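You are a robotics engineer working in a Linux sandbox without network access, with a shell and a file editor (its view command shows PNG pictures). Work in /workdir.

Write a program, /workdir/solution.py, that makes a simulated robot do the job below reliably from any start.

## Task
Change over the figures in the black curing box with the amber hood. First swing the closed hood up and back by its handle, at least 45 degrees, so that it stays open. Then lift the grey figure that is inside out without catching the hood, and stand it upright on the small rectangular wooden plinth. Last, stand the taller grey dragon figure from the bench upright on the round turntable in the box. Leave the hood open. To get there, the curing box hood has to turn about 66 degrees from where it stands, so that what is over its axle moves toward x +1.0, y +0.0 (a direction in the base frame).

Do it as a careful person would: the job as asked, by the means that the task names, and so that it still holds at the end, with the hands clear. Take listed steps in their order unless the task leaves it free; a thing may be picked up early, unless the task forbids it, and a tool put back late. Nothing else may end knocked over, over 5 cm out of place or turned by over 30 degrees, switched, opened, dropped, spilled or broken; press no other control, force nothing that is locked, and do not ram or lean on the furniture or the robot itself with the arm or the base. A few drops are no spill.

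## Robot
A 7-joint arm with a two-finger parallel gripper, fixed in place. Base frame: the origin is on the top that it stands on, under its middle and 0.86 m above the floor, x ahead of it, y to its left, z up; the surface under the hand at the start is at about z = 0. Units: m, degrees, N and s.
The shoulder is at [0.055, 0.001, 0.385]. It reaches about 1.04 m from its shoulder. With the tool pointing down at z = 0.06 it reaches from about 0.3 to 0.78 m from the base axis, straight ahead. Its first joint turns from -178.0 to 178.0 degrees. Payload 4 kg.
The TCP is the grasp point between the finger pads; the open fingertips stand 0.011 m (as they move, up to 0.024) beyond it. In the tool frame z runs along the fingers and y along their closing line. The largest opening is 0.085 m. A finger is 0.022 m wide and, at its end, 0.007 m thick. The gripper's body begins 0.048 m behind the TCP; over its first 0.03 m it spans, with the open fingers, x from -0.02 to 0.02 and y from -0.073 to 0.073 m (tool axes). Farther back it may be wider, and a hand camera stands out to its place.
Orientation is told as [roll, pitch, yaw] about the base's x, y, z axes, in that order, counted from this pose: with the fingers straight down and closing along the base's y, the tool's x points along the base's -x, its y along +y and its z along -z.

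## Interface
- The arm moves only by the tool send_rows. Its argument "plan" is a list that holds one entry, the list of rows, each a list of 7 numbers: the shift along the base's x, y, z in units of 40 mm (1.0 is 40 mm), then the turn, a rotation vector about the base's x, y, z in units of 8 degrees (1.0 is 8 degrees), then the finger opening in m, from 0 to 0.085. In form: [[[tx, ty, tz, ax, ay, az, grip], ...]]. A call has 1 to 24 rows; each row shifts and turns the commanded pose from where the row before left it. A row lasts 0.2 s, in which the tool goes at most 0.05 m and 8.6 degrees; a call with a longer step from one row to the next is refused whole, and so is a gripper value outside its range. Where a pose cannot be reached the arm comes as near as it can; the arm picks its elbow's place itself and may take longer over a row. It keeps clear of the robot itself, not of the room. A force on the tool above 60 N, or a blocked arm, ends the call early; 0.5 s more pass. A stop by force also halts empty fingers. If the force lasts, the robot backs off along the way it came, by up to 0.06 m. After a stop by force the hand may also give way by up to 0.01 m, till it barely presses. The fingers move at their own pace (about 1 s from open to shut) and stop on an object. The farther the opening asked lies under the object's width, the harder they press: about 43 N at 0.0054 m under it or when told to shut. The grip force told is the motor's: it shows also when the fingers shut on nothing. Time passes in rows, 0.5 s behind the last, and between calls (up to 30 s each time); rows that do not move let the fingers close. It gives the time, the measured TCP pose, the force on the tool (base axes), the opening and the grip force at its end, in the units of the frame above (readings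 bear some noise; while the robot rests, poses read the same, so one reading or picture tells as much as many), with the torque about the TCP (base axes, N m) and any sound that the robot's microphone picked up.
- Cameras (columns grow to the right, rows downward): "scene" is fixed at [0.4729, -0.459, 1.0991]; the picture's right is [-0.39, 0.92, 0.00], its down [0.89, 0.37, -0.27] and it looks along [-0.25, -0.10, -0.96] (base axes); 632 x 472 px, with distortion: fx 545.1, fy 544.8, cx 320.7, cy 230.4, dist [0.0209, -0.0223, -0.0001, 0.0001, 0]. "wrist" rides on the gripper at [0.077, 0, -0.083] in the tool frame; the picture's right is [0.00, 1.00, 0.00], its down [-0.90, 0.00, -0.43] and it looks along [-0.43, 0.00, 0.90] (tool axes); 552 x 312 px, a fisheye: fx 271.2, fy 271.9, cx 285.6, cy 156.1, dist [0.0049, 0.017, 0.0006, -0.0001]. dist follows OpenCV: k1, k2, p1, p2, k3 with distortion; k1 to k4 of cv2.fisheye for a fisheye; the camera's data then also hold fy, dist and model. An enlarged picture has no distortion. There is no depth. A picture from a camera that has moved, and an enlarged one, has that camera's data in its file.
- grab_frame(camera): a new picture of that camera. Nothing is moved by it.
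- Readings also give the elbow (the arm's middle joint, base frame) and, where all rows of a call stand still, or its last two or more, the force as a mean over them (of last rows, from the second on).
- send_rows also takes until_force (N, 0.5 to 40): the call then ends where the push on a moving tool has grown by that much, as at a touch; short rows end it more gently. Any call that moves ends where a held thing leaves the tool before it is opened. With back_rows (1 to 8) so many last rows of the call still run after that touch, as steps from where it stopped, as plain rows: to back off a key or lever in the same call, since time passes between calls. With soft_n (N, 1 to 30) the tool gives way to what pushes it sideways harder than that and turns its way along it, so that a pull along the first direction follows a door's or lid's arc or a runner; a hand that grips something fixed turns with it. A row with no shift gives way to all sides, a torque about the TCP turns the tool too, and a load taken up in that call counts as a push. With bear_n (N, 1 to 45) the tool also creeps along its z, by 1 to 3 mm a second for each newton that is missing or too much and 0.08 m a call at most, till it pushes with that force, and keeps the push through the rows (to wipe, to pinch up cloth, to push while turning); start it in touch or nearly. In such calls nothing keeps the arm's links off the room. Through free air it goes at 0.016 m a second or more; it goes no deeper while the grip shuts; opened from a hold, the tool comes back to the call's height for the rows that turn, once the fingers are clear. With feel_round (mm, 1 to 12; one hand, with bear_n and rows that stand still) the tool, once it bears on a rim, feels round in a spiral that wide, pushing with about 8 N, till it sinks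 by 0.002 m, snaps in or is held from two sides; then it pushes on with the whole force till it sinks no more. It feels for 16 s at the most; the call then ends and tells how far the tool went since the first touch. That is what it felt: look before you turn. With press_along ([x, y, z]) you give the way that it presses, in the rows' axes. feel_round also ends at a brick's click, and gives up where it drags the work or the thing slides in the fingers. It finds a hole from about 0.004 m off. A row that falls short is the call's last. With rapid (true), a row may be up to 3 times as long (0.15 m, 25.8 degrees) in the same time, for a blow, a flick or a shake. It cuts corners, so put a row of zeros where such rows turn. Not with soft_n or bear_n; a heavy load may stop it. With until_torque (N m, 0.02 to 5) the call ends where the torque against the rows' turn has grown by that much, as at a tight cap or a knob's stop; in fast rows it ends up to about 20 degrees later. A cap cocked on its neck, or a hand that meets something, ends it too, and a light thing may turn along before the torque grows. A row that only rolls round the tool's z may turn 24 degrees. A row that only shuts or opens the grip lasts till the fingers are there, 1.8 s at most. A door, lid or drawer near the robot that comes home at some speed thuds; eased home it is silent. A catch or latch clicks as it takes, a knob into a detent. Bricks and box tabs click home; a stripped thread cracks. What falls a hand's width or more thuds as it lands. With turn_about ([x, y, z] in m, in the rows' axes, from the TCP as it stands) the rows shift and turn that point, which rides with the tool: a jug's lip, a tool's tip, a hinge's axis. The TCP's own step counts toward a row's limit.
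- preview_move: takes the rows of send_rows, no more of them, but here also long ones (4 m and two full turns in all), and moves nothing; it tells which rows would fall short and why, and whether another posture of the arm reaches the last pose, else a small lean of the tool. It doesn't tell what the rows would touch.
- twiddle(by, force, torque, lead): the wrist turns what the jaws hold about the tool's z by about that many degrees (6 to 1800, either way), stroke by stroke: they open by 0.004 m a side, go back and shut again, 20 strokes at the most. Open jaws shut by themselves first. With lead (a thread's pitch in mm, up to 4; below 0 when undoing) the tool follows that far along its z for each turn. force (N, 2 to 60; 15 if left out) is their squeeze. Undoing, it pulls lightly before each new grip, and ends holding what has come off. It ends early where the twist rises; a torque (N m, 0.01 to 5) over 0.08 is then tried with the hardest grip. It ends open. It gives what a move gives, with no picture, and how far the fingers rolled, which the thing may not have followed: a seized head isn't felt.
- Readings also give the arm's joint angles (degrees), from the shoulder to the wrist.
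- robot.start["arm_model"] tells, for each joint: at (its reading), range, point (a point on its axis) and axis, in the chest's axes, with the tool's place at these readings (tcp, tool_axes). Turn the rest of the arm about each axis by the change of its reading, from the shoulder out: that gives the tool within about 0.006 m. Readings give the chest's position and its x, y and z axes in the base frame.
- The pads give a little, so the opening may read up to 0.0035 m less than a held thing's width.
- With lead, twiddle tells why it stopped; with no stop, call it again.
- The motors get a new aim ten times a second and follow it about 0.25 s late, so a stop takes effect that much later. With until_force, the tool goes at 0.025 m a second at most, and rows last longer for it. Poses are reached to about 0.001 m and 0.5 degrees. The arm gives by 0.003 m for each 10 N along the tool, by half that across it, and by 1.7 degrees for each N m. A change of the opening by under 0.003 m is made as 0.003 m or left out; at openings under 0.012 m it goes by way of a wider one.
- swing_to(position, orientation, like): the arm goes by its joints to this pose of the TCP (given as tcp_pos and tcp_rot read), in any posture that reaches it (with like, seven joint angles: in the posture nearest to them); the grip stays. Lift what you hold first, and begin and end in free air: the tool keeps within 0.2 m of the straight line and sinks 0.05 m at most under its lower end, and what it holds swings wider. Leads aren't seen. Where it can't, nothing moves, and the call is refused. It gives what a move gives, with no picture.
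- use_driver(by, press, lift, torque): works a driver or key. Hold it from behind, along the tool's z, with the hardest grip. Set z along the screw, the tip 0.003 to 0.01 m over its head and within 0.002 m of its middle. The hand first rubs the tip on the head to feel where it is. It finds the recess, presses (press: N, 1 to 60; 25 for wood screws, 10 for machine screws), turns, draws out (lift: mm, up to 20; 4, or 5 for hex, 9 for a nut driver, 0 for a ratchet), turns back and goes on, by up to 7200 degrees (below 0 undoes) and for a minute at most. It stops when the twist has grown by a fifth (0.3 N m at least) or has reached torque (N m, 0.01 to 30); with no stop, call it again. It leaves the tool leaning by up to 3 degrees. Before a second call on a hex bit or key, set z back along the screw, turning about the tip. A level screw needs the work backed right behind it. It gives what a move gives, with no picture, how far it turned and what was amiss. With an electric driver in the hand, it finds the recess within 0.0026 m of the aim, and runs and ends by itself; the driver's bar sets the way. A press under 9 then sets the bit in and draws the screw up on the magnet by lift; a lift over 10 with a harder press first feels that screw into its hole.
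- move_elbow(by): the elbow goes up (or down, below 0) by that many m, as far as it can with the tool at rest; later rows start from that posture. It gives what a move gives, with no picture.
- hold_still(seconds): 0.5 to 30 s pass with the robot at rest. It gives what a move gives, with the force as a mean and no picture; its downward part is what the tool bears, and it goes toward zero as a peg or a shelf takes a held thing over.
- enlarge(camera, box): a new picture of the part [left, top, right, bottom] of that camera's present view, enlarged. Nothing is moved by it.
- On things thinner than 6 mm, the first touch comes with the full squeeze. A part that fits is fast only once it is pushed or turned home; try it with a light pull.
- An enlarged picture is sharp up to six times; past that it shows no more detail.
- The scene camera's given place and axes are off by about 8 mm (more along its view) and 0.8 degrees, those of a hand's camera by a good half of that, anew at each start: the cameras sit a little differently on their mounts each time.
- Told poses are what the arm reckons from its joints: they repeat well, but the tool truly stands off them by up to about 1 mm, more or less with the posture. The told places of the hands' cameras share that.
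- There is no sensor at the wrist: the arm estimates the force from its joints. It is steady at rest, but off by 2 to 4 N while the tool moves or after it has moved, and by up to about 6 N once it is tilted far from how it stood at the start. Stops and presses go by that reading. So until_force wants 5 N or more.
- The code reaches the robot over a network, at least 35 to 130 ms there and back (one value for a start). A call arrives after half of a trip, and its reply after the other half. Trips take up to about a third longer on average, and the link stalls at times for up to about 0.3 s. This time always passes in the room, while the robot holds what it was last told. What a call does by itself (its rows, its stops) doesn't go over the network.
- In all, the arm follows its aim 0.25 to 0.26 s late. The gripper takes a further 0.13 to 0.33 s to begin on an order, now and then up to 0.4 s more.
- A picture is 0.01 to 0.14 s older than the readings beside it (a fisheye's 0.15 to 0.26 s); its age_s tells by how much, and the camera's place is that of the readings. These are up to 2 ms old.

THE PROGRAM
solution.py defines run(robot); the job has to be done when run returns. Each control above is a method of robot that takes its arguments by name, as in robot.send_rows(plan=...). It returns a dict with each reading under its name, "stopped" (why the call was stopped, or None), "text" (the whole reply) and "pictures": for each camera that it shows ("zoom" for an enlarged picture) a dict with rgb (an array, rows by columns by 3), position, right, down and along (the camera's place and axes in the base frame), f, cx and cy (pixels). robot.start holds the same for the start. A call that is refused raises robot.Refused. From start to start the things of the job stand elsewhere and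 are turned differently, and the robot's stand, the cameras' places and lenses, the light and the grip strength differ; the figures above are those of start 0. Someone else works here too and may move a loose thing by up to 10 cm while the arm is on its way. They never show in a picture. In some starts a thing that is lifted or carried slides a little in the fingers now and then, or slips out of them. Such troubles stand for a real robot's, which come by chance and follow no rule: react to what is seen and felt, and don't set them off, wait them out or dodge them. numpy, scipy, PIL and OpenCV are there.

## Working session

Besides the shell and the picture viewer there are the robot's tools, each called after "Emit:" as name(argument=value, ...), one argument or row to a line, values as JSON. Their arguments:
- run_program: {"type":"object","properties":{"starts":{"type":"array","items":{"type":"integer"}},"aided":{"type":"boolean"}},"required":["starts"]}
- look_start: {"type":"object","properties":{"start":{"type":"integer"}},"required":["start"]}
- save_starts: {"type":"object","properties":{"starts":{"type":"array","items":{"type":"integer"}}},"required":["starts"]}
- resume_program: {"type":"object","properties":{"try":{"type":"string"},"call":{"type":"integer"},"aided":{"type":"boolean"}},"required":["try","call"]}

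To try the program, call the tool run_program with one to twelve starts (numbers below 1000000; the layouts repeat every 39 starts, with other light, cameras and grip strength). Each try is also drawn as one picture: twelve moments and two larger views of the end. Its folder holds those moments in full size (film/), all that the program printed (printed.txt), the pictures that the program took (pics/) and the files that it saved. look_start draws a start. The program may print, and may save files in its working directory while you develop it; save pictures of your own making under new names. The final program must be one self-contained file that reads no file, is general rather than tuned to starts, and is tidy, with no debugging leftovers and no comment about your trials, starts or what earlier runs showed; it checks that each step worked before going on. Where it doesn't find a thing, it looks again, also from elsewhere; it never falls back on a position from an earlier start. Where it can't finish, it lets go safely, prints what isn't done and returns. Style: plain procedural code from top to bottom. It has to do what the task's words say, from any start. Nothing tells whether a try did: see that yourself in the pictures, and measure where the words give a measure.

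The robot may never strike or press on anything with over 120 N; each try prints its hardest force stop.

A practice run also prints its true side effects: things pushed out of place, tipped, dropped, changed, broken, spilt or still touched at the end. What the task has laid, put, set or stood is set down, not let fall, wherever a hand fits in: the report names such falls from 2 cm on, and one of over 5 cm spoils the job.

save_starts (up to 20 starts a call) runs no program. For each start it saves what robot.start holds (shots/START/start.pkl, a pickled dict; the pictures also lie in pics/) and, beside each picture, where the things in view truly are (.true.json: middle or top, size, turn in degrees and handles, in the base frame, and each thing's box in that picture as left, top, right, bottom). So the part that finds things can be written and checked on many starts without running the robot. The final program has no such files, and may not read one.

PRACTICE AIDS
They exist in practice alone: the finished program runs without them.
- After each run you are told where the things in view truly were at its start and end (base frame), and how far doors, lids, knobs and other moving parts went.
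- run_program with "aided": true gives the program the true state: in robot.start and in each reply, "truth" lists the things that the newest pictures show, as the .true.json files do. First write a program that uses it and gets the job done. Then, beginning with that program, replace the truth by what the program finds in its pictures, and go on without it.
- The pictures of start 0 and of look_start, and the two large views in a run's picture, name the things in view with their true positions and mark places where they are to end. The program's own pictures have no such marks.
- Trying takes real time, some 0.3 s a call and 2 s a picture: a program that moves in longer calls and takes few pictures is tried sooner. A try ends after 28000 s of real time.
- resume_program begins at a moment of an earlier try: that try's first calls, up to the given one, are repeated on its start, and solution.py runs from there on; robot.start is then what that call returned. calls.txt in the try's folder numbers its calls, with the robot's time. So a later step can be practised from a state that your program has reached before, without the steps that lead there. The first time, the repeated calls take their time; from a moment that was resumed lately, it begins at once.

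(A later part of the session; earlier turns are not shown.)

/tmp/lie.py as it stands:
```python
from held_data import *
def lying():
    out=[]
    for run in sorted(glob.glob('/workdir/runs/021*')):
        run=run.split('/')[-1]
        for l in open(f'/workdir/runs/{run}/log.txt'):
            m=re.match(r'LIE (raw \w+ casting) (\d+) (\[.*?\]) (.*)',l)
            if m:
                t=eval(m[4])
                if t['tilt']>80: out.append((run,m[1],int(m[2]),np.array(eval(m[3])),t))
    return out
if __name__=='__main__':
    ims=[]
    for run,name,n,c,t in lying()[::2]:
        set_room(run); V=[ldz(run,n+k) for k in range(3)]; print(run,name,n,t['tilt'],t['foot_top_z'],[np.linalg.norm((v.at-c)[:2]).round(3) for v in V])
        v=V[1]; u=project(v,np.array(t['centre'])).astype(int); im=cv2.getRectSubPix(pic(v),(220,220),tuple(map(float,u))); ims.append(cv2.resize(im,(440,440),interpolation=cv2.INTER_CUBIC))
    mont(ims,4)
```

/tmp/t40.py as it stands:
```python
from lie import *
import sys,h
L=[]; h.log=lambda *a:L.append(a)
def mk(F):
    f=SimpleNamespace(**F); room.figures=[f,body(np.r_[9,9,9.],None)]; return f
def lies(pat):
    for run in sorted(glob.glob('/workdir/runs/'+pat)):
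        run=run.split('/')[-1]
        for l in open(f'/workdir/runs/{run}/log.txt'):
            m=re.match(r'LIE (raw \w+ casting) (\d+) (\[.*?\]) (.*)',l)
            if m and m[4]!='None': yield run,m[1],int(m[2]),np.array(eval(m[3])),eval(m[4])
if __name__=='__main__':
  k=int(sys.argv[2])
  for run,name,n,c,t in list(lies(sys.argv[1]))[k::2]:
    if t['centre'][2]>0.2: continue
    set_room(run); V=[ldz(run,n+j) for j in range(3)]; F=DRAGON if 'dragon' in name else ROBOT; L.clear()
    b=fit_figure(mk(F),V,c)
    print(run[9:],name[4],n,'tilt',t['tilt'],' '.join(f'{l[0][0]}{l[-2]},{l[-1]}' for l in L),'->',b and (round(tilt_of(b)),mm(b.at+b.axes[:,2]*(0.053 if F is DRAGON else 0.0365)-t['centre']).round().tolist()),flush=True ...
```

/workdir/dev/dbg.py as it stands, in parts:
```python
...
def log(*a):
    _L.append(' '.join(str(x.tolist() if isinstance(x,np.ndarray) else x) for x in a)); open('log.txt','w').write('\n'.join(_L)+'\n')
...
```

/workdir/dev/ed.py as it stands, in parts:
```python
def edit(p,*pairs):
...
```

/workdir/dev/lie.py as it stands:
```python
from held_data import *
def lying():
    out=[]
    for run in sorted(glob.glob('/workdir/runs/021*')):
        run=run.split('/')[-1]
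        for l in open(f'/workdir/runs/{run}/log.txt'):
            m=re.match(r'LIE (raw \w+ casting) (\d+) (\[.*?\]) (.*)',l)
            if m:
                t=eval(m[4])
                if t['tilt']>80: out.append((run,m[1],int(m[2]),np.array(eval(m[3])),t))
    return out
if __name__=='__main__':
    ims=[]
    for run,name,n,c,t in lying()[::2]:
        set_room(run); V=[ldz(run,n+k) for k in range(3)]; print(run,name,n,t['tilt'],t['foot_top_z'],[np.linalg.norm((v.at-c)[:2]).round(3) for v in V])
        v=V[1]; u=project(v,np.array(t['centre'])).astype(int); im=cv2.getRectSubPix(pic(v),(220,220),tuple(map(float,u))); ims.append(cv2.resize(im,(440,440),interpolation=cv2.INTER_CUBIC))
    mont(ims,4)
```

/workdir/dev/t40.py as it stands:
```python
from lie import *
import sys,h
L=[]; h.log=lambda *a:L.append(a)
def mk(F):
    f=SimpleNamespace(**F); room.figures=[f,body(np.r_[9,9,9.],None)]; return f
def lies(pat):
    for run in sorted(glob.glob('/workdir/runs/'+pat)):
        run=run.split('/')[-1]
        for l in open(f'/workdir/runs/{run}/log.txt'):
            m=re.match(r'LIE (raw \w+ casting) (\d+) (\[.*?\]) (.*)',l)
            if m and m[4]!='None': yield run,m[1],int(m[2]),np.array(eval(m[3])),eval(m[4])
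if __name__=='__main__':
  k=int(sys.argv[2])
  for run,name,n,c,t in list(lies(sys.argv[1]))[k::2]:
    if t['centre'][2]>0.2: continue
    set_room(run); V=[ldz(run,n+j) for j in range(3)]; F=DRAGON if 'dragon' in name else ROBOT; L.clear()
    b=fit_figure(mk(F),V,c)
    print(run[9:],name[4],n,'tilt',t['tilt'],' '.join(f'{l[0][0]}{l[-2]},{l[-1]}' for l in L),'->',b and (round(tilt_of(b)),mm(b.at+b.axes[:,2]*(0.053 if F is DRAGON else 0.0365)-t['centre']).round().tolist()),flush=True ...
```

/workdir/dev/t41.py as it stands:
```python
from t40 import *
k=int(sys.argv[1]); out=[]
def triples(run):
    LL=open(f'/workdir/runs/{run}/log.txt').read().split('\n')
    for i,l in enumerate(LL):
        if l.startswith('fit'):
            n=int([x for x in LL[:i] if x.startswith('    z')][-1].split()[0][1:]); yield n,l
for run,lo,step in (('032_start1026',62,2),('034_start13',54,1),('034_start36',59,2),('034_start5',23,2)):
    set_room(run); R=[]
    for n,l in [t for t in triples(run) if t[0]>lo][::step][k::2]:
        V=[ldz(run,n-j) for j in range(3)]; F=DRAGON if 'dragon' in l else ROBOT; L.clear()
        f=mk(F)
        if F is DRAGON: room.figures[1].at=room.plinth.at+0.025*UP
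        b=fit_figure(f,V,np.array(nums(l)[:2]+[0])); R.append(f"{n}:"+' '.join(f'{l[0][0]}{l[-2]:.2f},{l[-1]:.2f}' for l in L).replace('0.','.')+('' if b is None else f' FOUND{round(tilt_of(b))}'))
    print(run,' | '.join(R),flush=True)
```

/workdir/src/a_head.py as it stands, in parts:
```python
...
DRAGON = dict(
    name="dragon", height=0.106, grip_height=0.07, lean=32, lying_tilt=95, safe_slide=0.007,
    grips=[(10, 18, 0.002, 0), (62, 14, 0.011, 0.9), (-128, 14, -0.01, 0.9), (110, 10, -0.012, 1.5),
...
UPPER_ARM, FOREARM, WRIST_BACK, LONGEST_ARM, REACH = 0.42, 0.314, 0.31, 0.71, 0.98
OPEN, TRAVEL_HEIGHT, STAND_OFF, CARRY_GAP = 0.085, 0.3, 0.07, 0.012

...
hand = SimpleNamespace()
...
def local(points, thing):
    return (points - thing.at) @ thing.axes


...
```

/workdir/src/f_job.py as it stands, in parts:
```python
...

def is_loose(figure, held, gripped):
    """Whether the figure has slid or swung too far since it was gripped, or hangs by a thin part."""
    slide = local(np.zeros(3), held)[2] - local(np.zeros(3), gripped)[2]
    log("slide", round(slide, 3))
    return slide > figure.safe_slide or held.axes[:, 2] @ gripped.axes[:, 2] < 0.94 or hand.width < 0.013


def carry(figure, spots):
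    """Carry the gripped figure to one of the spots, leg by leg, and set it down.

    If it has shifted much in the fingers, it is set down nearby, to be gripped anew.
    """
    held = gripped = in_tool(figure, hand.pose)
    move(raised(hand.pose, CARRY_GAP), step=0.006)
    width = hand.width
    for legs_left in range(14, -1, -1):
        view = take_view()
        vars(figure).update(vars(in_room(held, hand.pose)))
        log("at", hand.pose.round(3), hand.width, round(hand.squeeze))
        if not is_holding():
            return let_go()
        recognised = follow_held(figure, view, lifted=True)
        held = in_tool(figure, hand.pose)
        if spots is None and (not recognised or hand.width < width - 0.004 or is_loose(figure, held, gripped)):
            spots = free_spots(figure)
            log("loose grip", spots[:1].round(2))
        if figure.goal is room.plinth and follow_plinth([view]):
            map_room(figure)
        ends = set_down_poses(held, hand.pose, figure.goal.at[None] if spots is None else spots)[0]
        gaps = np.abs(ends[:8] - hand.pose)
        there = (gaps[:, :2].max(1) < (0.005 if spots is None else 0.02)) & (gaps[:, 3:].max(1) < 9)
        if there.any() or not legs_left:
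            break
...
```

```bash
cd /workdir && cut -c1-170 runs/043_start2041/log.txt | grep -v '^    z... call [0-9]* t [0-9.]*\( tt.*\)\?$'
```

```text
hood 70.4 0.46
plinth [0.1, -0.799, 0.0] 0.75
jug [0.145, -0.318, 0.0] [0.0, -1.0] 0.8
fit dragon [0.29, -0.619, 88.5] 0.55 0.66
lying dragon [0.277, -0.621, 332.7, 30.0] 0.67 0.6
fit dragon [0.281, -0.632, 245.25] 0.58 0.57
lying dragon [0.278, -0.622, 332.7, 30.9] 0.65 0.41
fit dragon [0.283, -0.623, 193.8] 0.53 0.66
lying dragon [0.277, -0.621, 331.5, 33.0] 0.68 0.6
fit dragon [0.285, -0.622, 204.45] 0.51 0.55
lying dragon [0.28, -0.622, 328.8, 135.6] 0.56 0.41
  plinth now [-1.0, 2.0, 0.0] 0.57
fit dragon [0.29, -0.63, 61.5] 0.5 0.58
lying dragon [0.278, -0.622, 333.3, 36.6] 0.66 0.51
grasp [0.286, -0.626, 0.075, 0.0, -0.0, 153.3] rel -83 [10.1, 12.35] [10.1]
last look 0.52
pregrip dragon [0.2784, -0.622, 0.0675] [[0.205, 0.407, 0.89], [0.564, 0.694, -0.448], [-0.8, 0.594, -0.087]]
closed 0.0512 34.9
    z029 call 94 t 329.5 r [0.098, -0.796, 0.061] yaw -41.0 tilt 0 foot 0.025 d [0.323, -0.644, 0.062] yaw 77.0 tilt 97 foot 0.018 tt -87.0
  change [0.0, 1.0, -0.0, -0.0, 1.0, -0.0]
held 0.63 0.78 [0.326, -0.645, 0.063] tilt 95
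    z030 call 97 t 333.2 r [0.098, -0.796, 0.061] yaw -41.0 tilt 0 foot 0.025 d [0.323, -0.644, 0.073] yaw 77.0 tilt 97 foot 0.029 tt -87.0
at [0.287, -0.626, 0.086, 0.1, 0.0, 153.3] 0.0512 35
held 0.72 0.72 [0.326, -0.645, 0.074] tilt 95
way 0.022 [0.336, -0.651, 0.08, 0.403, 63.374, 153.3] drop 0.064 leg 0.06 0.13
    z031 call 101 t 337.4 r [0.098, -0.796, 0.061] yaw -41.0 tilt 0 foot 0.025 d [0.375, -0.67, 0.092] yaw 77.0 tilt 97 foot 0.048 tt -87.0
at [0.339, -0.652, 0.105, 0.1, 0.0, 153.3] 0.0512 35
held 0.73 0.73 [0.378, -0.671, 0.093] tilt 95
way 0.01 [0.336, -0.651, 0.08, 0.403, 63.374, 153.3] drop 0.032 leg 0.07 0.07
    z032 call 105 t 342.9 r [0.098, -0.796, 0.061] yaw -41.0 tilt 0 foot 0.025 d [0.361, -0.665, 0.111] yaw 4.0 tilt 33 foot 0.046 tt -87.0
at [0.336, -0.652, 0.08, -0.4, 63.4, 152.8] 0.0512 35
  change [1.0, -1.0, -1.0, 0.0, -2.0, 0.0]
held 0.48 0.52 [0.363, -0.666, 0.113] tilt 32
touch 2 0.0512
  lift 109 [-0.2, -0.33, 0.37] [-0.02, -0.39, 0.53] j3 -64.1 -11.3 j7 160.3 [1.0, 0.0, 1.0]
  lift 114 [0.28, -0.1, 0.73] [0.14, -0.1, 0.79] j3 83.3 29.8 j7 -139.7 [0.0, -1.0, 1.0]
plinth [0.1, -0.8, 0.0] 0.79
jug [0.145, -0.317, 0.0] [0.0, -1.0] 0.78
fit dragon [0.325, -0.644, -1.95] 0.64 1.02
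lying dragon [0.312, -0.739, 76.05, 48.0] 0.37 0.19
grasp [0.323, -0.641, 0.114, -0.0, -32.0, -9.95] rel 8 [0.57, 0.57] [0.57]
last look 0.27
pregrip dragon [0.3248, -0.6437, 0.04] [[0.999, 0.034, 0.0], [-0.034, 0.999, 0.0], [0.0, 0.0, 1.0]]
closed 0.03 35.9
    z042 call 143 t 402.0 r [0.098, -0.796, 0.061] yaw -41.0 tilt 0 foot 0.025 d [0.324, -0.645, 0.094] yaw 0.0 tilt 1 foot 0.04 tt -87.0
  change [-1.0, -2.0, -0.0, 0.0, 2.0, -1.0]
held 0.46 0.82 [0.325, -0.646, 0.093] tilt 2
    z043 call 146 t 405.4 r [0.098, -0.796, 0.061] yaw -41.0 tilt 0 foot 0.025 d [0.325, -0.645, 0.1] yaw -4.0 tilt 1 foot 0.047 tt -87.0
at [0.323, -0.642, 0.127, 0.0, -31.9, -9.6] 0.0304 36
  change [-5.0, 2.0, -3.0, 2.0, 4.0, -6.0]
held 0.19 0.75 [0.324, -0.646, 0.101] tilt 6
slide 0.003
way 0.008 [0.461, -0.635, 0.138, -1.784, -37.966, -9.6] drop 0.02 leg 0.16 0.16
    z044 call 150 t 412.8 r [0.098, -0.796, 0.061] yaw -41.0 tilt 0 foot 0.025 d [0.465, -0.639, 0.11] yaw -7.0 tilt 4 foot 0.055 tt -87.0
at [0.461, -0.635, 0.138, -1.8, -37.9, -9.6] 0.0304 36
  change [2.0, 1.0, -3.0, 1.0, -2.0, 0.0]
held 0.33 0.53 [0.466, -0.64, 0.109] tilt 2
slide 0.007
touch 1 0.0304
fit dragon [0.467, -0.639, -3.0] 0.62 0.93
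lying dragon [0.539, -0.649, 186.0, 57.9] 0.39 0.26
end 428.6
```

```bash
cd /workdir/dev && (python3 t41.py 0 > /tmp/b0.txt & python3 t41.py 1 > /tmp/b1.txt; wait) ; cat /tmp/b0.txt /tmp/b1.txt | cut -c1-900
```

```text
032_start1026 64:f.17,.41 l.49,.23 | 80:f.24,.43 l.37,.30 | 92:f.39,.60 l.23,.51 | 104:f.13,.48 l.06,.51 | 120:f.29,.49 l.59,.19 | 132:f.31,.52 l.40,.33 | 144:f.29,.51 l.36,.38 | 156:f.37,.50 l-.01,.55
034_start13 62:f.52,1.04 l.38,.24 FOUND13 | 68:f.27,.72 l.26,.15 | 78:f.51,.94 l.48,.22 FOUND13 | 84:f.64,1.04 l.37,.20 FOUND13
034_start36 67:f.56,.60 l.45,.22 | 83:f.48,.63 l.44,.26
034_start5 31:f.20,.39 l.33,.28 | 47:f.49,.75 l.34,.19
032_start1026 74:f.36,.54 l.38,.24 | 86:f.38,.58 l.00,.33 | 98:f.18,.53 l-.04,.54 | 110:f.18,.39 l.55,.29 | 126:f.25,.43 l.57,.23 | 138:f.28,.53 l.40,.33 | 150:f.35,.55 l.41,.42 | 162:f.13,.36 l.54,.30
034_start13 65:f.33,.68 l.44,.20 | 71:f.63,.95 l.43,.16 FOUND14 | 81:f.10,.54 l.05,.30
034_start36 73:f.46,.49 l.20,.30
034_start5 37:f.18,.45 l.33,.26
```

```bash
cd /workdir/dev && (python3 t40.py '0[23][145]*' 0 > /tmp/c0.txt & python3 t40.py '0[23][145]*' 1 > /tmp/c1.txt; wait) ; cat /tmp/a0.txt /tmp/a1.txt | sort > /tmp/a.txt; cat /tmp/c0.txt /tmp/c1.txt | sort > /tmp/c.txt; diff /tmp/a.txt /tmp/c.txt | grep '^>' | cut -c1-120; grep -h '^lying' ../runs/03[1-9]*/log.txt | awk '{print $(NF-1), $NF}' | awk '$2>0.33' | sort -k2 -n | tr '\n' ';'
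```

```text
> 13 d 58 tilt 0 f0.5400000214576721,0.82 l0.49,0.17 -> (0, [-2.0, -2.0, 0.0])
> 34 r 26 tilt 17 f0.7300000190734863,1.14 l0.43,0.12 -> (17, [-1.0, 1.0, -1.0])
> 36 d 59 tilt 127 f0.27000001072883606,0.44 l0.39,0.26 -> None
> 36 d 65 tilt 0 f0.6000000238418579,0.88 l0.44,0.19 -> (0, [1.0, 3.0, 0.0])
> 5 r 26 tilt 0 f0.7799999713897705,1.07 l0.41,0.2 -> (0, [-2.0, 2.0, -2.0])
> 9 d 69 tilt 16 f0.699999988079071,0.99 l0.48,0.25 -> (14, [3.0, -0.0, -0.0])
0.39 0.34;0.4 0.34;0.51 0.34;0.26 0.35;0.38 0.35;0.39 0.35;0.41 0.35;0.54 0.35;0.37 0.37;0.25 0.38;0.2 0.41;0.34 0.41;0.38 0.42;0.4 0.42;0.42 0.42;0.06 0.43;0.42 0.43;0.17 0.44;0.23 0.46;0.43 0.46;0.05 0.48;0.25 0.48;0.03 0.5;0.03 0.51;0.28 0.51;0.31 0.53;0.22 0.55;0.17 0.6;0.4 0.61;0.33 0.62;0.38 0.62;0.28 0.65;
```

```bash
cd /workdir/dev && python3 - <<'EOF'
from ed import edit
edit('a_head.py',('safe_slide=0.007','safe_slide=0.008'))
edit('f_job.py',
 (('def is_loose','def carry'),''),
 ('    width = hand.width\n','    firm_width = max(THINNEST_HOLD, hand.width - 0.004)\n'),
 ('''        if spots is None and (not recognised or hand.width < width - 0.004 or is_loose(figure, held, gripped)):
''','''        slide = local(np.zeros(3), held)[2] - local(np.zeros(3), gripped)[2]
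        swung = held.axes[:, 2] @ gripped.axes[:, 2] < 0.94
        log("slide", round(slide, 4))
        if spots is None and (not recognised or swung or slide > figure.safe_slide or hand.width < firm_width):
'''),
 ('If it has shifted much in the fingers, it is set down nearby, to be gripped anew.','If it has shifted in the fingers, or they have closed in on it, it is set down nearby, to be gripped anew.'))
edit('a_head.py',('OPEN, TRAVEL_HEIGHT, STAND_OFF, CARRY_GAP = 0.085, 0.3, 0.07, 0.012','OPEN, THINNEST_HOLD = 0.085, 0.013\nTRAVEL_HEIGHT, STAND_OFF, CARRY_GAP = 0.3, 0.07, 0.012'))
EOF
cd .. && sh dev/mk.sh && cat dev/sum.sh
```

```text
1270 solution.py
#!/bin/sh
# one compact line per run folder matching $1
cd /workdir; for r in runs/$1*; do r=${r#runs/}; echo "== $r $(cat runs/$r/printed.txt | tail -3)"; dev/ls.sh $r | grep -v "^lying\|^end\|^plinth\|^last\|!elbow 2" | sed 's/robot figure/R/; s/dragon/D/; s/^fit //; s/^grasp \[[^]]*\] rel \([-0-9]*\) .*/g\1/; s/^closed \([.0-9]*\) .*/w\1/; s/ h([-.0-9]* \([-.0-9]*\) t\([0-9]*\))/ \1t\2/g; s/^\([RD]\) \[[^]]*\]/\1/; s/stopped in row.*left the tool.*/LEFT/' | cut -c1-120 | tr '\n' '|'; echo; done
```

Emit:
run_program(
  starts=[2044,2045,2046,2047,2048,2049,2050,2051],
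)

```text
start 2044: the program ran to its end; ended at 330 s after 228 calls; force stops 0; side effects: none; picture: runs/044_start2044/film.png
truly, at the start (base frame, m): curing box hood middle [0.464, -0.69, 0.125], turned to -0.0 degrees (shut 0.0, open 85.0); statue plinth middle [0.008, -0.71, 0.013], turned 99.0 degrees; raw dragon casting middle [0.084, -0.529, 0.053], turned 159.0 degrees; resin casting manual middle [0.533, -0.064, 0.455], turned -90.0 degrees; turntable manual middle [0.54, -0.046, 0.455], turned -90.0 degrees; drum tuning manual middle [0.537, -0.028, 0.455], turned -90.0 degrees; patch wiring manual middle [0.542, -0.01, 0.455], turned -90.0 degrees; room acoustics manual middle [0.532, 0.008, 0.455], turned -90.0 degrees; mic placement manual middle [0.532, 0.026, 0.455], turned -90.0 degrees; valve data manual middle [0.541, 0.044, 0.455], turned -90.0 degrees; tape deck manual middle [0.537, 0.062, 0.455], turned -90.0 degrees; soldering station heat knob middle [0.433, 0.055, 0.245], turned to -0.0 degrees (shut 0.0, open 270.0); ultrasonic bath time knob middle [0.39, -0.36, 0.109], turned to 0.0 degrees (shut 0.0, open 60.0); bright paint pot middle [0.652, -0.499, 0.583], turned -104.0 degrees; ultrasonic bath start button middle [0.392, -0.415, 0.103], slid to -0.0 (shut 0.0, open 0.002); pickup winder zero button middle [0.325, -0.128, 0.063], slid to -0.0 (shut 0.0, open 0.002)
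truly, at the end (base frame, m): curing box hood middle [0.605, -0.69, 0.158], turned to 71.9 degrees (shut 0.0, open 85.0); raw robot casting middle [0.006, -0.706, 0.061], turned -38.0 degrees; statue plinth middle [0.008, -0.71, 0.013], turned 99.0 degrees; raw dragon casting middle [0.464, -0.69, 0.101], turned -4.0 degrees; curing box turntable top top [0.465, -0.69, 0.048], turned -42.0 degrees; water jug middle [0.145, -0.38, 0.073], turned -90.0 degrees; curing box start button middle [0.32, -0.62, 0.043], slid to -0.0 (shut 0.0, open 0.002); ultrasonic bath start button middle [0.392, -0.415, 0.103], slid to -0.0 (shut 0.0, open 0.002); ultrasonic bath time knob middle [0.39, -0.36, 0.109], turned to 0.0 degrees (shut 0.0, open 60.0); cleaning tank middle [0.52, -0.42, 0.118], turned 0.0 degrees; curing box turntable middle [0.465, -0.69, 0.045], turned to -47.6 degrees (shut 0.0, open 360.0)
truly, parts that move: curing box hood turns from 0 (shut) to 85 (open) degrees: -0 at the start, -0 to 74.1 on the way, 71.9 at the end; soldering station heat knob turns from 0 (shut) to 270 (open) degrees: -0 at the start, -0 to -0 on the way, -0 at the end; ultrasonic bath time knob turns from 0 (shut) to 60 (open) degrees: 0 at the start, 0 to 0 on the way, 0 at the end; ultrasonic bath start button slides from 0 (shut) to 2 (open) mm: -0 at the start, -0 to -0 on the way, -0 at the end; pickup winder zero button slides from 0 (shut) to 2 (open) mm: -0 at the start, -0 to -0 on the way, -0 at the end; curing box start button slides from 0 (shut) to 2 (open) mm: -0 at the start, -0 to -0 on the way, -0 at the end; pickup winder wire spool turns from 0 (shut) to 360 (open) degrees: 0 at the start, 0 to 0 on the way, 0 at the end; paint mixer shake button slides from 0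 (shut) to 2 (open) mm: -0 at the start, -0 to -0 on the way, -0 at the end

start 2045: the program ran to its end; ended at 234 s after 174 calls; force stops 0; side effects: none; picture: runs/044_start2045/film.png
truly, at the start (base frame, m): curing box hood middle [0.464, -0.69, 0.125], turned to -0.0 degrees (shut 0.0, open 85.0); statue plinth middle [0.22, -0.692, 0.013], turned -27.0 degrees; raw dragon casting middle [0.056, -0.621, 0.053], turned 36.0 degrees; resin casting manual middle [0.533, -0.064, 0.455], turned -90.0 degrees; turntable manual middle [0.54, -0.046, 0.455], turned -90.0 degrees; drum tuning manual middle [0.537, -0.028, 0.455], turned -90.0 degrees; patch wiring manual middle [0.542, -0.01, 0.455], turned -90.0 degrees; room acoustics manual middle [0.532, 0.008, 0.455], turned -90.0 degrees; mic placement manual middle [0.532, 0.026, 0.455], turned -90.0 degrees; valve data manual middle [0.541, 0.044, 0.455], turned -90.0 degrees; tape deck manual middle [0.537, 0.062, 0.455], turned -90.0 degrees; ultrasonic bath time knob middle [0.39, -0.36, 0.109], turned to 0.0 degrees (shut 0.0, open 60.0); soldering station heat knob middle [0.433, 0.055, 0.245], turned to -0.0 degrees (shut 0.0, open 270.0); ultrasonic bath start button middle [0.392, -0.415, 0.103], slid to -0.0 (shut 0.0, open 0.002); pickup winder zero button middle [0.325, -0.128, 0.063], slid to -0.0 (shut 0.0, open 0.002); cleaning tank middle [0.52, -0.42, 0.118], turned 0.0 degrees
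truly, at the end (base frame, m): curing box hood middle [0.606, -0.69, 0.157], turned to 72.4 degrees (shut 0.0, open 85.0); raw robot casting middle [0.22, -0.691, 0.061], turned -48.0 degrees; statue plinth middle [0.22, -0.692, 0.013], turned -27.0 degrees; raw dragon casting middle [0.465, -0.689, 0.101], turned -13.0 degrees; curing box turntable top top [0.465, -0.69, 0.048], turned -109.0 degrees; water jug middle [0.145, -0.38, 0.073], turned -90.0 degrees; curing box start button middle [0.32, -0.62, 0.043], slid to -0.0 (shut 0.0, open 0.002); ultrasonic bath start button middle [0.392, -0.415, 0.103], slid to -0.0 (shut 0.0, open 0.002); ultrasonic bath time knob middle [0.39, -0.36, 0.109], turned to 0.0 degrees (shut 0.0, open 60.0); bright paint pot middle [0.198, -0.82, 0.023], turned 0.0 degrees; cleaning tank middle [0.52, -0.42, 0.118], turned 0.0 degrees; curing box turntable middle [0.465, -0.69, 0.045], turned to 19.0 degrees (shut 0.0, open 360.0)
truly, parts that move: curing box hood turns from 0 (shut) to 85 (open) degrees: -0 at the start, -0 to 74.4 on the way, 72.4 at the end; ultrasonic bath time knob turns from 0 (shut) to 60 (open) degrees: 0 at the start, 0 to 0 on the way, 0 at the end; soldering station heat knob turns from 0 (shut) to 270 (open) degrees: -0 at the start, -0 to -0 on the way, -0 at the end; ultrasonic bath start button slides from 0 (shut) to 2 (open) mm: -0 at the start, -0 to -0 on the way, -0 at the end; pickup winder zero button slides from 0 (shut) to 2 (open) mm: -0 at the start, -0 to -0 on the way, -0 at the end; curing box start button slides from 0 (shut) to 2 (open) mm: -0 at the start, -0 to -0 on the way, -0 at the end; pickup winder wire spool turns from 0 (shut) to 360 (open) degrees: 0 at the start, 0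 to 0 on the way, 0 at the end; paint mixer shake button slides from 0 (shut) to 2 (open) mm: -0 at the start, -0 to -0 on the way, -0 at the end

start 2046: the program ran to its end; ended at 408 s after 296 calls; force stops 0; side effects: none; picture: runs/044_start2046/film.png
truly, at the start (base frame, m): curing box hood middle [0.464, -0.64, 0.125], turned to -0.0 degrees (shut 0.0, open 85.0); statue plinth middle [0.016, -0.691, 0.013], turned 21.0 degrees; raw dragon casting middle [0.177, -0.784, 0.053], turned 170.0 degrees; ultrasonic bath start button middle [0.392, -0.365, 0.103], slid to -0.0 (shut 0.0, open 0.002); ultrasonic bath time knob middle [0.39, -0.31, 0.109], turned to 0.0 degrees (shut 0.0, open 60.0); water jug middle [0.145, -0.33, 0.073], turned -90.0 degrees; curing box start button middle [0.32, -0.57, 0.043], slid to -0.0 (shut 0.0, open 0.002); cleaning tank middle [0.52, -0.37, 0.118], turned 0.0 degrees
truly, at the end (base frame, m): curing box hood middle [0.606, -0.64, 0.157], turned to 72.6 degrees (shut 0.0, open 85.0); raw robot casting middle [0.019, -0.685, 0.061], turned -133.0 degrees; statue plinth middle [0.016, -0.691, 0.013], turned 21.0 degrees; raw dragon casting middle [0.468, -0.634, 0.101], turned -155.0 degrees; curing box turntable top top [0.465, -0.64, 0.048], turned -90.0 degrees; water jug middle [0.145, -0.33, 0.073], turned -90.0 degrees; curing box start button middle [0.32, -0.57, 0.043], slid to -0.0 (shut 0.0, open 0.002); ultrasonic bath start button middle [0.392, -0.365, 0.103], slid to -0.0 (shut 0.0, open 0.002); ultrasonic bath time knob middle [0.39, -0.31, 0.109], turned to 0.0 degrees (shut 0.0, open 60.0); cleaning tank middle [0.52, -0.37, 0.118], turned 0.0 degrees; curing box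 turntable middle [0.465, -0.64, 0.045], turned to 0.0 degrees (shut 0.0, open 360.0)
truly, parts that move: curing box hood turns from 0 (shut) to 85 (open) degrees: -0 at the start, -0 to 74.2 on the way, 72.6 at the end; ultrasonic bath start button slides from 0 (shut) to 2 (open) mm: -0 at the start, -0 to -0 on the way, -0 at the end; ultrasonic bath time knob turns from 0 (shut) to 60 (open) degrees: 0 at the start, 0 to 0 on the way, 0 at the end; curing box start button slides from 0 (shut) to 2 (open) mm: -0 at the start, -0 to -0 on the way, -0 at the end; pickup winder wire spool turns from 0 (shut) to 360 (open) degrees: 0 at the start, 0 to 0 on the way, 0 at the end; paint mixer shake button slides from 0 (shut) to 2 (open) mm: -0 at the start, -0 to -0 on the way, -0 at the end; paint mixer spinning cup turns from 0 (shut) to 360 (open) degrees: 0 at the start, 0 to 0 on the way, 0 at the end; badge press lever turns from 0 (shut) to 35 (open) degrees: -0 at the start, -0 to -0 on the way, -0 at the end

start 2047: the program ran to its end; ended at 268 s after 192 calls; force stops 0; side effects: none; picture: runs/044_start2047/film.png
truly, at the start (base frame, m): curing box hood middle [0.464, -0.64, 0.125], turned to -0.0 degrees (shut 0.0, open 85.0); statue plinth middle [0.124, -0.55, 0.013], turned 141.0 degrees; raw dragon casting middle [0.007, -0.704, 0.053], turned 66.0 degrees; water jug middle [0.145, -0.33, 0.073], turned -90.0 degrees
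truly, at the end (base frame, m): curing box hood middle [0.605, -0.64, 0.157], turned to 72.1 degrees (shut 0.0, open 85.0); raw robot casting middle [0.125, -0.549, 0.061], turned -6.0 degrees; statue plinth middle [0.124, -0.55, 0.013], turned 141.0 degrees; raw dragon casting middle [0.466, -0.636, 0.101], turned -132.0 degrees; curing box turntable top top [0.465, -0.64, 0.048], turned -94.0 degrees; water jug middle [0.145, -0.33, 0.073], turned -90.0 degrees; curing box start button middle [0.32, -0.57, 0.043], slid to -0.0 (shut 0.0, open 0.002); ultrasonic bath start button middle [0.392, -0.365, 0.103], slid to -0.0 (shut 0.0, open 0.002); ultrasonic bath time knob middle [0.39, -0.31, 0.109], turned to 0.0 degrees (shut 0.0, open 60.0); cleaning tank middle [0.52, -0.37, 0.118], turned 0.0 degrees; curing box turntable middle [0.465, -0.64, 0.045], turned to 4.2 degrees (shut 0.0, open 360.0)
truly, parts that move: curing box hood turns from 0 (shut) to 85 (open) degrees: -0 at the start, -0 to 73.8 on the way, 72.1 at the end; ultrasonic bath start button slides from 0 (shut) to 2 (open) mm: -0 at the start, -0 to -0 on the way, -0 at the end; ultrasonic bath time knob turns from 0 (shut) to 60 (open) degrees: 0 at the start, 0 to 0 on the way, 0 at the end; curing box start button slides from 0 (shut) to 2 (open) mm: -0 at the start, -0 to -0 on the way, -0 at the end; paint mixer shake button slides from 0 (shut) to 2 (open) mm: -0 at the start, -0 to -0 on the way, -0 at the end; badge press lever turns from 0 (shut) to 35 (open) degrees: -0 at the start, -0 to -0 on the way, -0 at the end; paint mixer spinning cup turns from 0 (shut) to 360 (open) degrees: 0 at the start, 0 to 0 on the way, 0 at the end; badge press ram slides from 0 (shut) to 87 (open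) mm: -0 at the start, -0 to -0 on the way, -0 at the end

start 2048: the program ran to its end; ended at 316 s after 253 calls; force stops 0; side effects: none; picture: runs/044_start2048/film.png
truly, at the start (base frame, m): curing box hood middle [0.464, -0.64, 0.125], turned to -0.0 degrees (shut 0.0, open 85.0); statue plinth middle [0.051, -0.643, 0.013], turned -34.0 degrees; raw dragon casting middle [0.19, -0.568, 0.053], turned 24.0 degrees; ultrasonic bath start button middle [0.392, -0.365, 0.103], slid to -0.0 (shut 0.0, open 0.002); ultrasonic bath time knob middle [0.39, -0.31, 0.109], turned to 0.0 degrees (shut 0.0, open 60.0); water jug middle [0.145, -0.33, 0.073], turned -90.0 degrees; curing box start button middle [0.32, -0.57, 0.043], slid to -0.0 (shut 0.0, open 0.002); cleaning tank middle [0.52, -0.37, 0.118], turned 0.0 degrees
truly, at the end (base frame, m): curing box hood middle [0.604, -0.64, 0.158], turned to 71.7 degrees (shut 0.0, open 85.0); raw robot casting middle [0.054, -0.642, 0.061], turned -23.0 degrees; statue plinth middle [0.051, -0.643, 0.013], turned -34.0 degrees; raw dragon casting middle [0.465, -0.642, 0.101], turned 6.0 degrees; curing box turntable top top [0.465, -0.64, 0.048], turned -89.0 degrees; water jug middle [0.145, -0.33, 0.073], turned -90.0 degrees; curing box start button middle [0.32, -0.57, 0.043], slid to -0.0 (shut 0.0, open 0.002); ultrasonic bath start button middle [0.392, -0.365, 0.103], slid to -0.0 (shut 0.0, open 0.002); ultrasonic bath time knob middle [0.39, -0.31, 0.109], turned to 0.0 degrees (shut 0.0, open 60.0); cleaning tank middle [0.52, -0.37, 0.118], turned 0.0 degrees; curing box turntable middle [0.465, -0.64, 0.045], turned to -0.5 degrees (shut 0.0, open 360.0)
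truly, parts that move: curing box hood turns from 0 (shut) to 85 (open) degrees: -0 at the start, -0 to 73.7 on the way, 71.7 at the end; ultrasonic bath start button slides from 0 (shut) to 2 (open) mm: -0 at the start, -0 to -0 on the way, -0 at the end; ultrasonic bath time knob turns from 0 (shut) to 60 (open) degrees: 0 at the start, 0 to 0 on the way, 0 at the end; curing box start button slides from 0 (shut) to 2 (open) mm: -0 at the start, -0 to -0 on the way, -0 at the end; paint mixer shake button slides from 0 (shut) to 2 (open) mm: -0 at the start, -0 to -0 on the way, -0 at the end; badge press lever turns from 0 (shut) to 35 (open) degrees: -0 at the start, -0 to -0 on the way, -0 at the end; paint mixer spinning cup turns from 0 (shut) to 360 (open) degrees: 0 at the start, 0 to 0 on the way, 0 at the end; badge press ram slides from 0 (shut) to 87 (open) mm: -0 at the start, -0 to -0 on the way, -0 at the end

start 2049: the program ran to its end; ended at 240 s after 182 calls; force stops 0; side effects: none; picture: runs/044_start2049/film.png
truly, at the start (base frame, m): curing box hood middle [0.464, -0.69, 0.125], turned to -0.0 degrees (shut 0.0, open 85.0); statue plinth middle [0.206, -0.631, 0.013], turned 145.0 degrees; raw dragon casting middle [0.042, -0.678, 0.053], turned -23.0 degrees; ultrasonic bath time knob middle [0.39, -0.36, 0.109], turned to 0.0 degrees (shut 0.0, open 60.0); ultrasonic bath start button middle [0.392, -0.415, 0.103], slid to -0.0 (shut 0.0, open 0.002); resin casting manual middle [0.533, -0.064, 0.455], turned -90.0 degrees; turntable manual middle [0.54, -0.046, 0.455], turned -90.0 degrees; water jug middle [0.145, -0.38, 0.073], turned -90.0 degrees; cleaning tank middle [0.52, -0.42, 0.118], turned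 0.0 degrees; drum tuning manual middle [0.537, -0.028, 0.455], turned -90.0 degrees; patch wiring manual middle [0.542, -0.01, 0.455], turned -90.0 degrees; room acoustics manual middle [0.532, 0.008, 0.455], turned -90.0 degrees; pickup winder zero button middle [0.325, -0.128, 0.063], slid to -0.0 (shut 0.0, open 0.002); pickup winder wire spool middle [0.175, -0.126, 0.076], turned to 0.0 degrees (shut 0.0, open 360.0); pickup winder crank middle [0.225, -0.079, 0.094], turned to 0.0 degrees (shut 0.0, open 360.0); mic placement manual middle [0.532, 0.026, 0.455], turned -90.0 degrees
truly, at the end (base frame, m): curing box hood middle [0.608, -0.69, 0.156], turned to 73.7 degrees (shut 0.0, open 85.0); raw robot casting middle [0.208, -0.63, 0.061], turned -24.0 degrees; statue plinth middle [0.206, -0.631, 0.013], turned 145.0 degrees; raw dragon casting middle [0.464, -0.692, 0.101], turned -23.0 degrees; curing box turntable top top [0.465, -0.69, 0.048], turned -87.0 degrees; water jug middle [0.145, -0.38, 0.073], turned -90.0 degrees; curing box start button middle [0.32, -0.62, 0.043], slid to -0.0 (shut 0.0, open 0.002); ultrasonic bath start button middle [0.392, -0.415, 0.103], slid to -0.0 (shut 0.0, open 0.002); ultrasonic bath time knob middle [0.39, -0.36, 0.109], turned to 0.0 degrees (shut 0.0, open 60.0); cleaning tank middle [0.52, -0.42, 0.118], turned 0.0 degrees; curing box turntable middle [0.465, -0.69, 0.045], turned to -3.4 degrees (shut 0.0, open 360.0)
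truly, parts that move: curing box hood turns from 0 (shut) to 85 (open) degrees: -0 at the start, -0 to 75.2 on the way, 73.7 at the end; ultrasonic bath time knob turns from 0 (shut) to 60 (open) degrees: 0 at the start, 0 to 0 on the way, 0 at the end; ultrasonic bath start button slides from 0 (shut) to 2 (open) mm: -0 at the start, -0 to -0 on the way, -0 at the end; pickup winder zero button slides from 0 (shut) to 2 (open) mm: -0 at the start, -0 to -0 on the way, -0 at the end; pickup winder wire spool turns from 0 (shut) to 360 (open) degrees: 0 at the start, 0 to 0 on the way, 0 at the end; pickup winder crank turns from 0 (shut) to 360 (open) degrees: 0 at the start, 0 to 0 on the way, 0 at the end; curing box start button slides from 0 (shut) to 2 (open) mm: -0 at the start, -0 to -0 on the way, -0 at the end; paint mixer shake button slides from 0 (shut) to 2 (open) mm: -0 at the start, -0 to -0 on the way, -0 at the end

start 2050: the program ran to its end; ended at 224 s after 167 calls; force stops 0; side effects: none; picture: runs/044_start2050/film.png
truly, at the start (base frame, m): curing box hood middle [0.464, -0.69, 0.125], turned to -0.0 degrees (shut 0.0, open 85.0); statue plinth middle [0.183, -0.692, 0.013], turned 126.0 degrees; raw dragon casting middle [0.129, -0.564, 0.053], turned 1.0 degrees; resin casting manual middle [0.533, -0.064, 0.455], turned -90.0 degrees; turntable manual middle [0.54, -0.046, 0.455], turned -90.0 degrees; drum tuning manual middle [0.537, -0.028, 0.455], turned -90.0 degrees; patch wiring manual middle [0.542, -0.01, 0.455], turned -90.0 degrees; room acoustics manual middle [0.532, 0.008, 0.455], turned -90.0 degrees; mic placement manual middle [0.532, 0.026, 0.455], turned -90.0 degrees; valve data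 manual middle [0.541, 0.044, 0.455], turned -90.0 degrees; tape deck manual middle [0.537, 0.062, 0.455], turned -90.0 degrees; soldering station heat knob middle [0.433, 0.055, 0.245], turned to -0.0 degrees (shut 0.0, open 270.0); soldering station power switch middle [0.429, 0.155, 0.24], turned to -0.0 degrees (shut 0.0, open 44.0); marker pen middle [0.505, 0.27, 0.359], turned -60.0 degrees; bright paint pot middle [0.652, -0.456, 0.583], turned -91.0 degrees; pickup winder face plate middle [0.337, -0.04, 0.066], turned to 0.0 degrees (shut 0.0, open 360.0)
truly, at the end (base frame, m): curing box hood middle [0.602, -0.69, 0.158], turned to 70.8 degrees (shut 0.0, open 85.0); raw robot casting middle [0.182, -0.692, 0.061], turned 1.0 degrees; statue plinth middle [0.183, -0.692, 0.013], turned 126.0 degrees; raw dragon casting middle [0.465, -0.694, 0.101], turned -17.0 degrees; curing box turntable top top [0.465, -0.69, 0.048], turned -91.0 degrees; water jug middle [0.145, -0.38, 0.073], turned -90.0 degrees; curing box start button middle [0.32, -0.62, 0.043], slid to -0.0 (shut 0.0, open 0.002); ultrasonic bath start button middle [0.392, -0.415, 0.103], slid to -0.0 (shut 0.0, open 0.002); ultrasonic bath time knob middle [0.39, -0.36, 0.109], turned to 0.0 degrees (shut 0.0, open 60.0); bright paint pot middle [0.241, -0.82, 0.023], turned 0.0 degrees; cleaning tank middle [0.52, -0.42, 0.118], turned 0.0 degrees; curing box turntable middle [0.465, -0.69, 0.045], turned to 1.3 degrees (shut 0.0, open 360.0); sponge middle [0.021, -0.82, 0.016]
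truly, parts that move: curing box hood turns from 0 (shut) to 85 (open) degrees: -0 at the start, -0 to 72.9 on the way, 70.8 at the end; soldering station heat knob turns from 0 (shut) to 270 (open) degrees: -0 at the start, -0 to -0 on the way, -0 at the end; soldering station power switch turns from 0 (shut) to 44 (open) degrees: -0 at the start, -0 to -0 on the way, -0 at the end; pickup winder face plate turns from 0 (shut) to 360 (open) degrees: 0 at the start, 0 to 0 on the way, 0 at the end; ultrasonic bath start button slides from 0 (shut) to 2 (open) mm: -0 at the start, -0 to -0 on the way, -0 at the end; ultrasonic bath time knob turns from 0 (shut) to 60 (open) degrees: 0 at the start, 0 to 0 on the way, 0 at the end; curing box start button slides from 0 (shut) to 2 (open) mm: -0 at the start, -0 to -0 on the way, -0 at the end; pickup winder wire spool turns from 0 (shut) to 360 (open) degrees: 0 at the start, 0 to 0 on the way, 0 at the end

start 2051: the program ran to its end; ended at 229 s after 174 calls; force stops 0; side effects: none; picture: runs/044_start2051/film.png
truly, at the start (base frame, m): curing box hood middle [0.464, -0.64, 0.125], turned to -0.0 degrees (shut 0.0, open 85.0); statue plinth middle [0.189, -0.533, 0.013], turned 142.0 degrees; raw dragon casting middle [0.031, -0.644, 0.053], turned -122.0 degrees; resin casting manual middle [0.533, -0.014, 0.455], turned -90.0 degrees; turntable manual middle [0.54, 0.004, 0.455], turned -90.0 degrees; drum tuning manual middle [0.537, 0.022, 0.455], turned -90.0 degrees; patch wiring manual middle [0.542, 0.04, 0.455], turned -90.0 degrees; room acoustics manual middle [0.532, 0.058, 0.455], turned -90.0 degrees; mic placement manual middle [0.532, 0.076, 0.455], turned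 -90.0 degrees; valve data manual middle [0.541, 0.094, 0.455], turned -90.0 degrees; tape deck manual middle [0.537, 0.112, 0.455], turned -90.0 degrees; soldering station heat knob middle [0.433, 0.105, 0.245], turned to -0.0 degrees (shut 0.0, open 270.0); soldering station power switch middle [0.429, 0.205, 0.24], turned to -0.0 degrees (shut 0.0, open 44.0); ultrasonic bath time knob middle [0.39, -0.31, 0.109], turned to 0.0 degrees (shut 0.0, open 60.0); pickup winder zero button middle [0.325, -0.078, 0.063], slid to -0.0 (shut 0.0, open 0.002); ultrasonic bath start button middle [0.392, -0.365, 0.103], slid to -0.0 (shut 0.0, open 0.002)
truly, at the end (base frame, m): curing box hood middle [0.604, -0.64, 0.158], turned to 71.4 degrees (shut 0.0, open 85.0); raw robot casting middle [0.189, -0.532, 0.061], turned 107.0 degrees; statue plinth middle [0.189, -0.533, 0.013], turned 142.0 degrees; raw dragon casting middle [0.464, -0.64, 0.101], turned -124.0 degrees; curing box turntable top top [0.465, -0.64, 0.048], turned -89.0 degrees; water jug middle [0.145, -0.33, 0.073], turned -90.0 degrees; curing box start button middle [0.32, -0.57, 0.043], slid to -0.0 (shut 0.0, open 0.002); ultrasonic bath start button middle [0.392, -0.365, 0.103], slid to -0.0 (shut 0.0, open 0.002); cleaning tank middle [0.52, -0.37, 0.118], turned 0.0 degrees; curing box turntable middle [0.465, -0.64, 0.045], turned to -0.9 degrees (shut 0.0, open 360.0)
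truly, parts that move: curing box hood turns from 0 (shut) to 85 (open) degrees: -0 at the start, -0 to 73.3 on the way, 71.4 at the end; soldering station heat knob turns from 0 (shut) to 270 (open) degrees: -0 at the start, -0 to -0 on the way, -0 at the end; soldering station power switch turns from 0 (shut) to 44 (open) degrees: -0 at the start, -0 to -0 on the way, -0 at the end; ultrasonic bath time knob turns from 0 (shut) to 60 (open) degrees: 0 at the start, 0 to 0 on the way, 0 at the end; pickup winder zero button slides from 0 (shut) to 2 (open) mm: -0 at the start, -0 to -0 on the way, -0 at the end; ultrasonic bath start button slides from 0 (shut) to 2 (open) mm: -0 at the start, -0 to -0 on the way, -0 at the end; curing box start button slides from 0 (shut) to 2 (open) mm: -0 at the start, -0 to -0 on the way, -0 at the end; pickup winder wire spool turns from 0 (shut) to 360 (open) degrees: 0 at the start, 0 to 0 on the way, 0 at the end
```

```bash
cd /workdir && cat > dev/car.py <<'EOF'
# compact account of each carry in logging runs
import glob,re,sys
for f in sorted(glob.glob('/workdir/runs/'+sys.argv[1]+'*/log.txt')):
    run=f.split('/')[-2]; out=[]
    for l in open(f).read().split('\n'):
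        if l.startswith('pregrip'): out.append('\n   '+l.split()[1][0])
        elif l.startswith('grasp'): pass
        elif l.startswith('closed'): out.append('w%.0f'%(1000*float(l.split()[1])))
        elif l.startswith('at '):
            v=[float(x) for x in re.findall(r'-?\d+\.?\d*(?:e-?\d+)?',l)]; out.append('|x%.2f w%.0f'%(v[0],1000*v[6]))
        elif l.startswith('held') and out[-1][0]=='|':
            p=l.split(); out.append('r%s t%s'%(p[2][1:],p[-1]))
        elif l.startswith('slide'): out.append('s%.0f'%(1000*float(l.split()[1])))
        elif l.startswith('loose'): out.append('LOOSE')
        elif l.startswith('touch'): out.append('T'+l.split()[1])
        elif l.startswith('  !stop'): out.append('STOP')
    s=' '.join(out)
    if len(sys.argv)<3 or s.count('\n')!=2 or 'STOP' in s: print(run,open(f.replace('log.txt','printed.txt')).read().strip()[-150:],s)
EOF
python3 dev/car.py 044
```

```text
044_start2044  
   r w17 |x0.46 w17 r.57 t22 s5 LOOSE |x0.46 w17 r.53 t17 s4 T-17 
   r w16 |x0.47 w16 r.78 t0 s-0 |x0.32 w16 r.67 t5 s3 |x0.15 w16 r.7 t3 s3 |x0.10 w16 r.9 t0 s3 |x0.00 w16 r.86 t0 s3 T-3 
   d w30 |x0.09 w30 r.8 t0 s0 |x0.08 w30 r.77 t1 s1 |x0.11 w30 r.77 t1 s1 |x0.23 w30 r.89 t1 s1 |x0.38 w30 r.73 t0 s1 |x0.46 w30 r.76 t0 s1 T0
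044_start2045  
   r w16 |x0.44 w16 r.76 t3 s0 |x0.29 w16 r.68 t3 s0 |x0.22 w16 r.68 t3 s0 T-2 
   d w30 |x0.05 w30 r.96 t4 s0 |x0.20 w30 r.95 t4 s0 |x0.26 w30 r.91 t4 s0 |x0.38 w30 r.67 t5 s0 |x0.46 w30 r.79 t5 s0 T-2
044_start2046  
   r w62 |x0.48 w62 r.75 t0 s0 |x0.34 w57 r.53 t10 s11 LOOSE T-1 
   r w16 |x0.35 w16 r.79 t3 s-0 |x0.30 w16 r.54 t3 s-0 |x0.14 w16 r.62 t3 s-0 |x0.02 w16 r.86 t3 s-0 T-5 
   d w49 |x0.17 w49 r.88 t3 s0 |x0.22 w49 r.79 t3 s0 STOP |x0.25 w0 
   d w50 |x0.22 w50 r.87 t0 s0 |x0.35 w49 r.58 t7 s15 LOOSE T2 
   d w50 |x0.35 w50 r.79 t0 s0 |x0.46 w49 r.74 t1 s-1 T0
044_start2047  
   r w16 |x0.49 w16 r.71 t1 s0 |x0.33 w16 r.71 t1 s0 |x0.21 w16 r.67 t1 s0 |x0.12 w16 r.83 t1 s0 T-1 
   d w50 |x0.01 w50 r.75 t0 s-0 |x0.07 w50 r.83 t0 s-0 |x0.03 w50 r.74 t0 s-0 |x0.19 w50 r.91 t0 s-0 |x0.23 w50 r.78 t0 s-0 |x0.23 w50 r.71 t0 s-0 |x0.40 w50 r.69 t0 s-0 |x0.46 w50 r.75 t0 s-0 T0
044_start2048  
   r w24 |x0.44 w24 r.85 t1 s-0 |x0.31 w16 r.53 t7 s-12 LOOSE |x0.34 w16 r.67 t0 s-12 T20 T20 
   r w16 |x0.33 w16 r.67 t2 s-0 |x0.17 w16 r.68 t2 s-0 |x0.05 w16 r.87 t2 s-0 T-1 
   d w31 |x0.19 w31 r.95 t1 s-0 STOP |x0.23 w0 
   d w30 |x0.23 w30 r.91 t1 s-0 |x0.29 w30 r.67 t0 s-0 |x0.46 w30 r.67 t0 s-0 T0
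044_start2049  
   r w16 |x0.46 w16 r.79 t0 s0 |x0.30 w16 r.73 t0 s0 |x0.21 w16 r.74 t0 s0 T0 
   d w30 |x0.04 w30 r.91 t2 s-0 |x0.18 w30 r.89 t2 s-0 |x0.23 w30 r.85 t2 s-0 |x0.39 w30 r.66 t2 s-0 |x0.46 w30 r.84 t2 s-0 T-1
044_start2050  
   r w24 |x0.46 w24 r.86 t0 s-0 |x0.30 w24 r.66 t0 s-0 |x0.18 w24 r.61 t0 s-0 T0 
   d w30 |x0.13 w30 r.94 t0 s-0 |x0.29 w30 r.74 t0 s-0 |x0.46 w30 r.69 t0 s-0 T1
044_start2051  
   r w62 |x0.46 w62 r.77 t0 s0 |x0.30 w62 r.71 t0 s0 |x0.19 w62 r.67 t0 s0 T-1 
   d w49 |x0.03 w49 r.93 t0 s-0 |x0.18 w49 r.9 t0 s-0 |x0.22 w49 r.87 t0 s-0 |x0.39 w49 r.75 t0 s-0 |x0.46 w49 r.75 t0 s-0 T0
```

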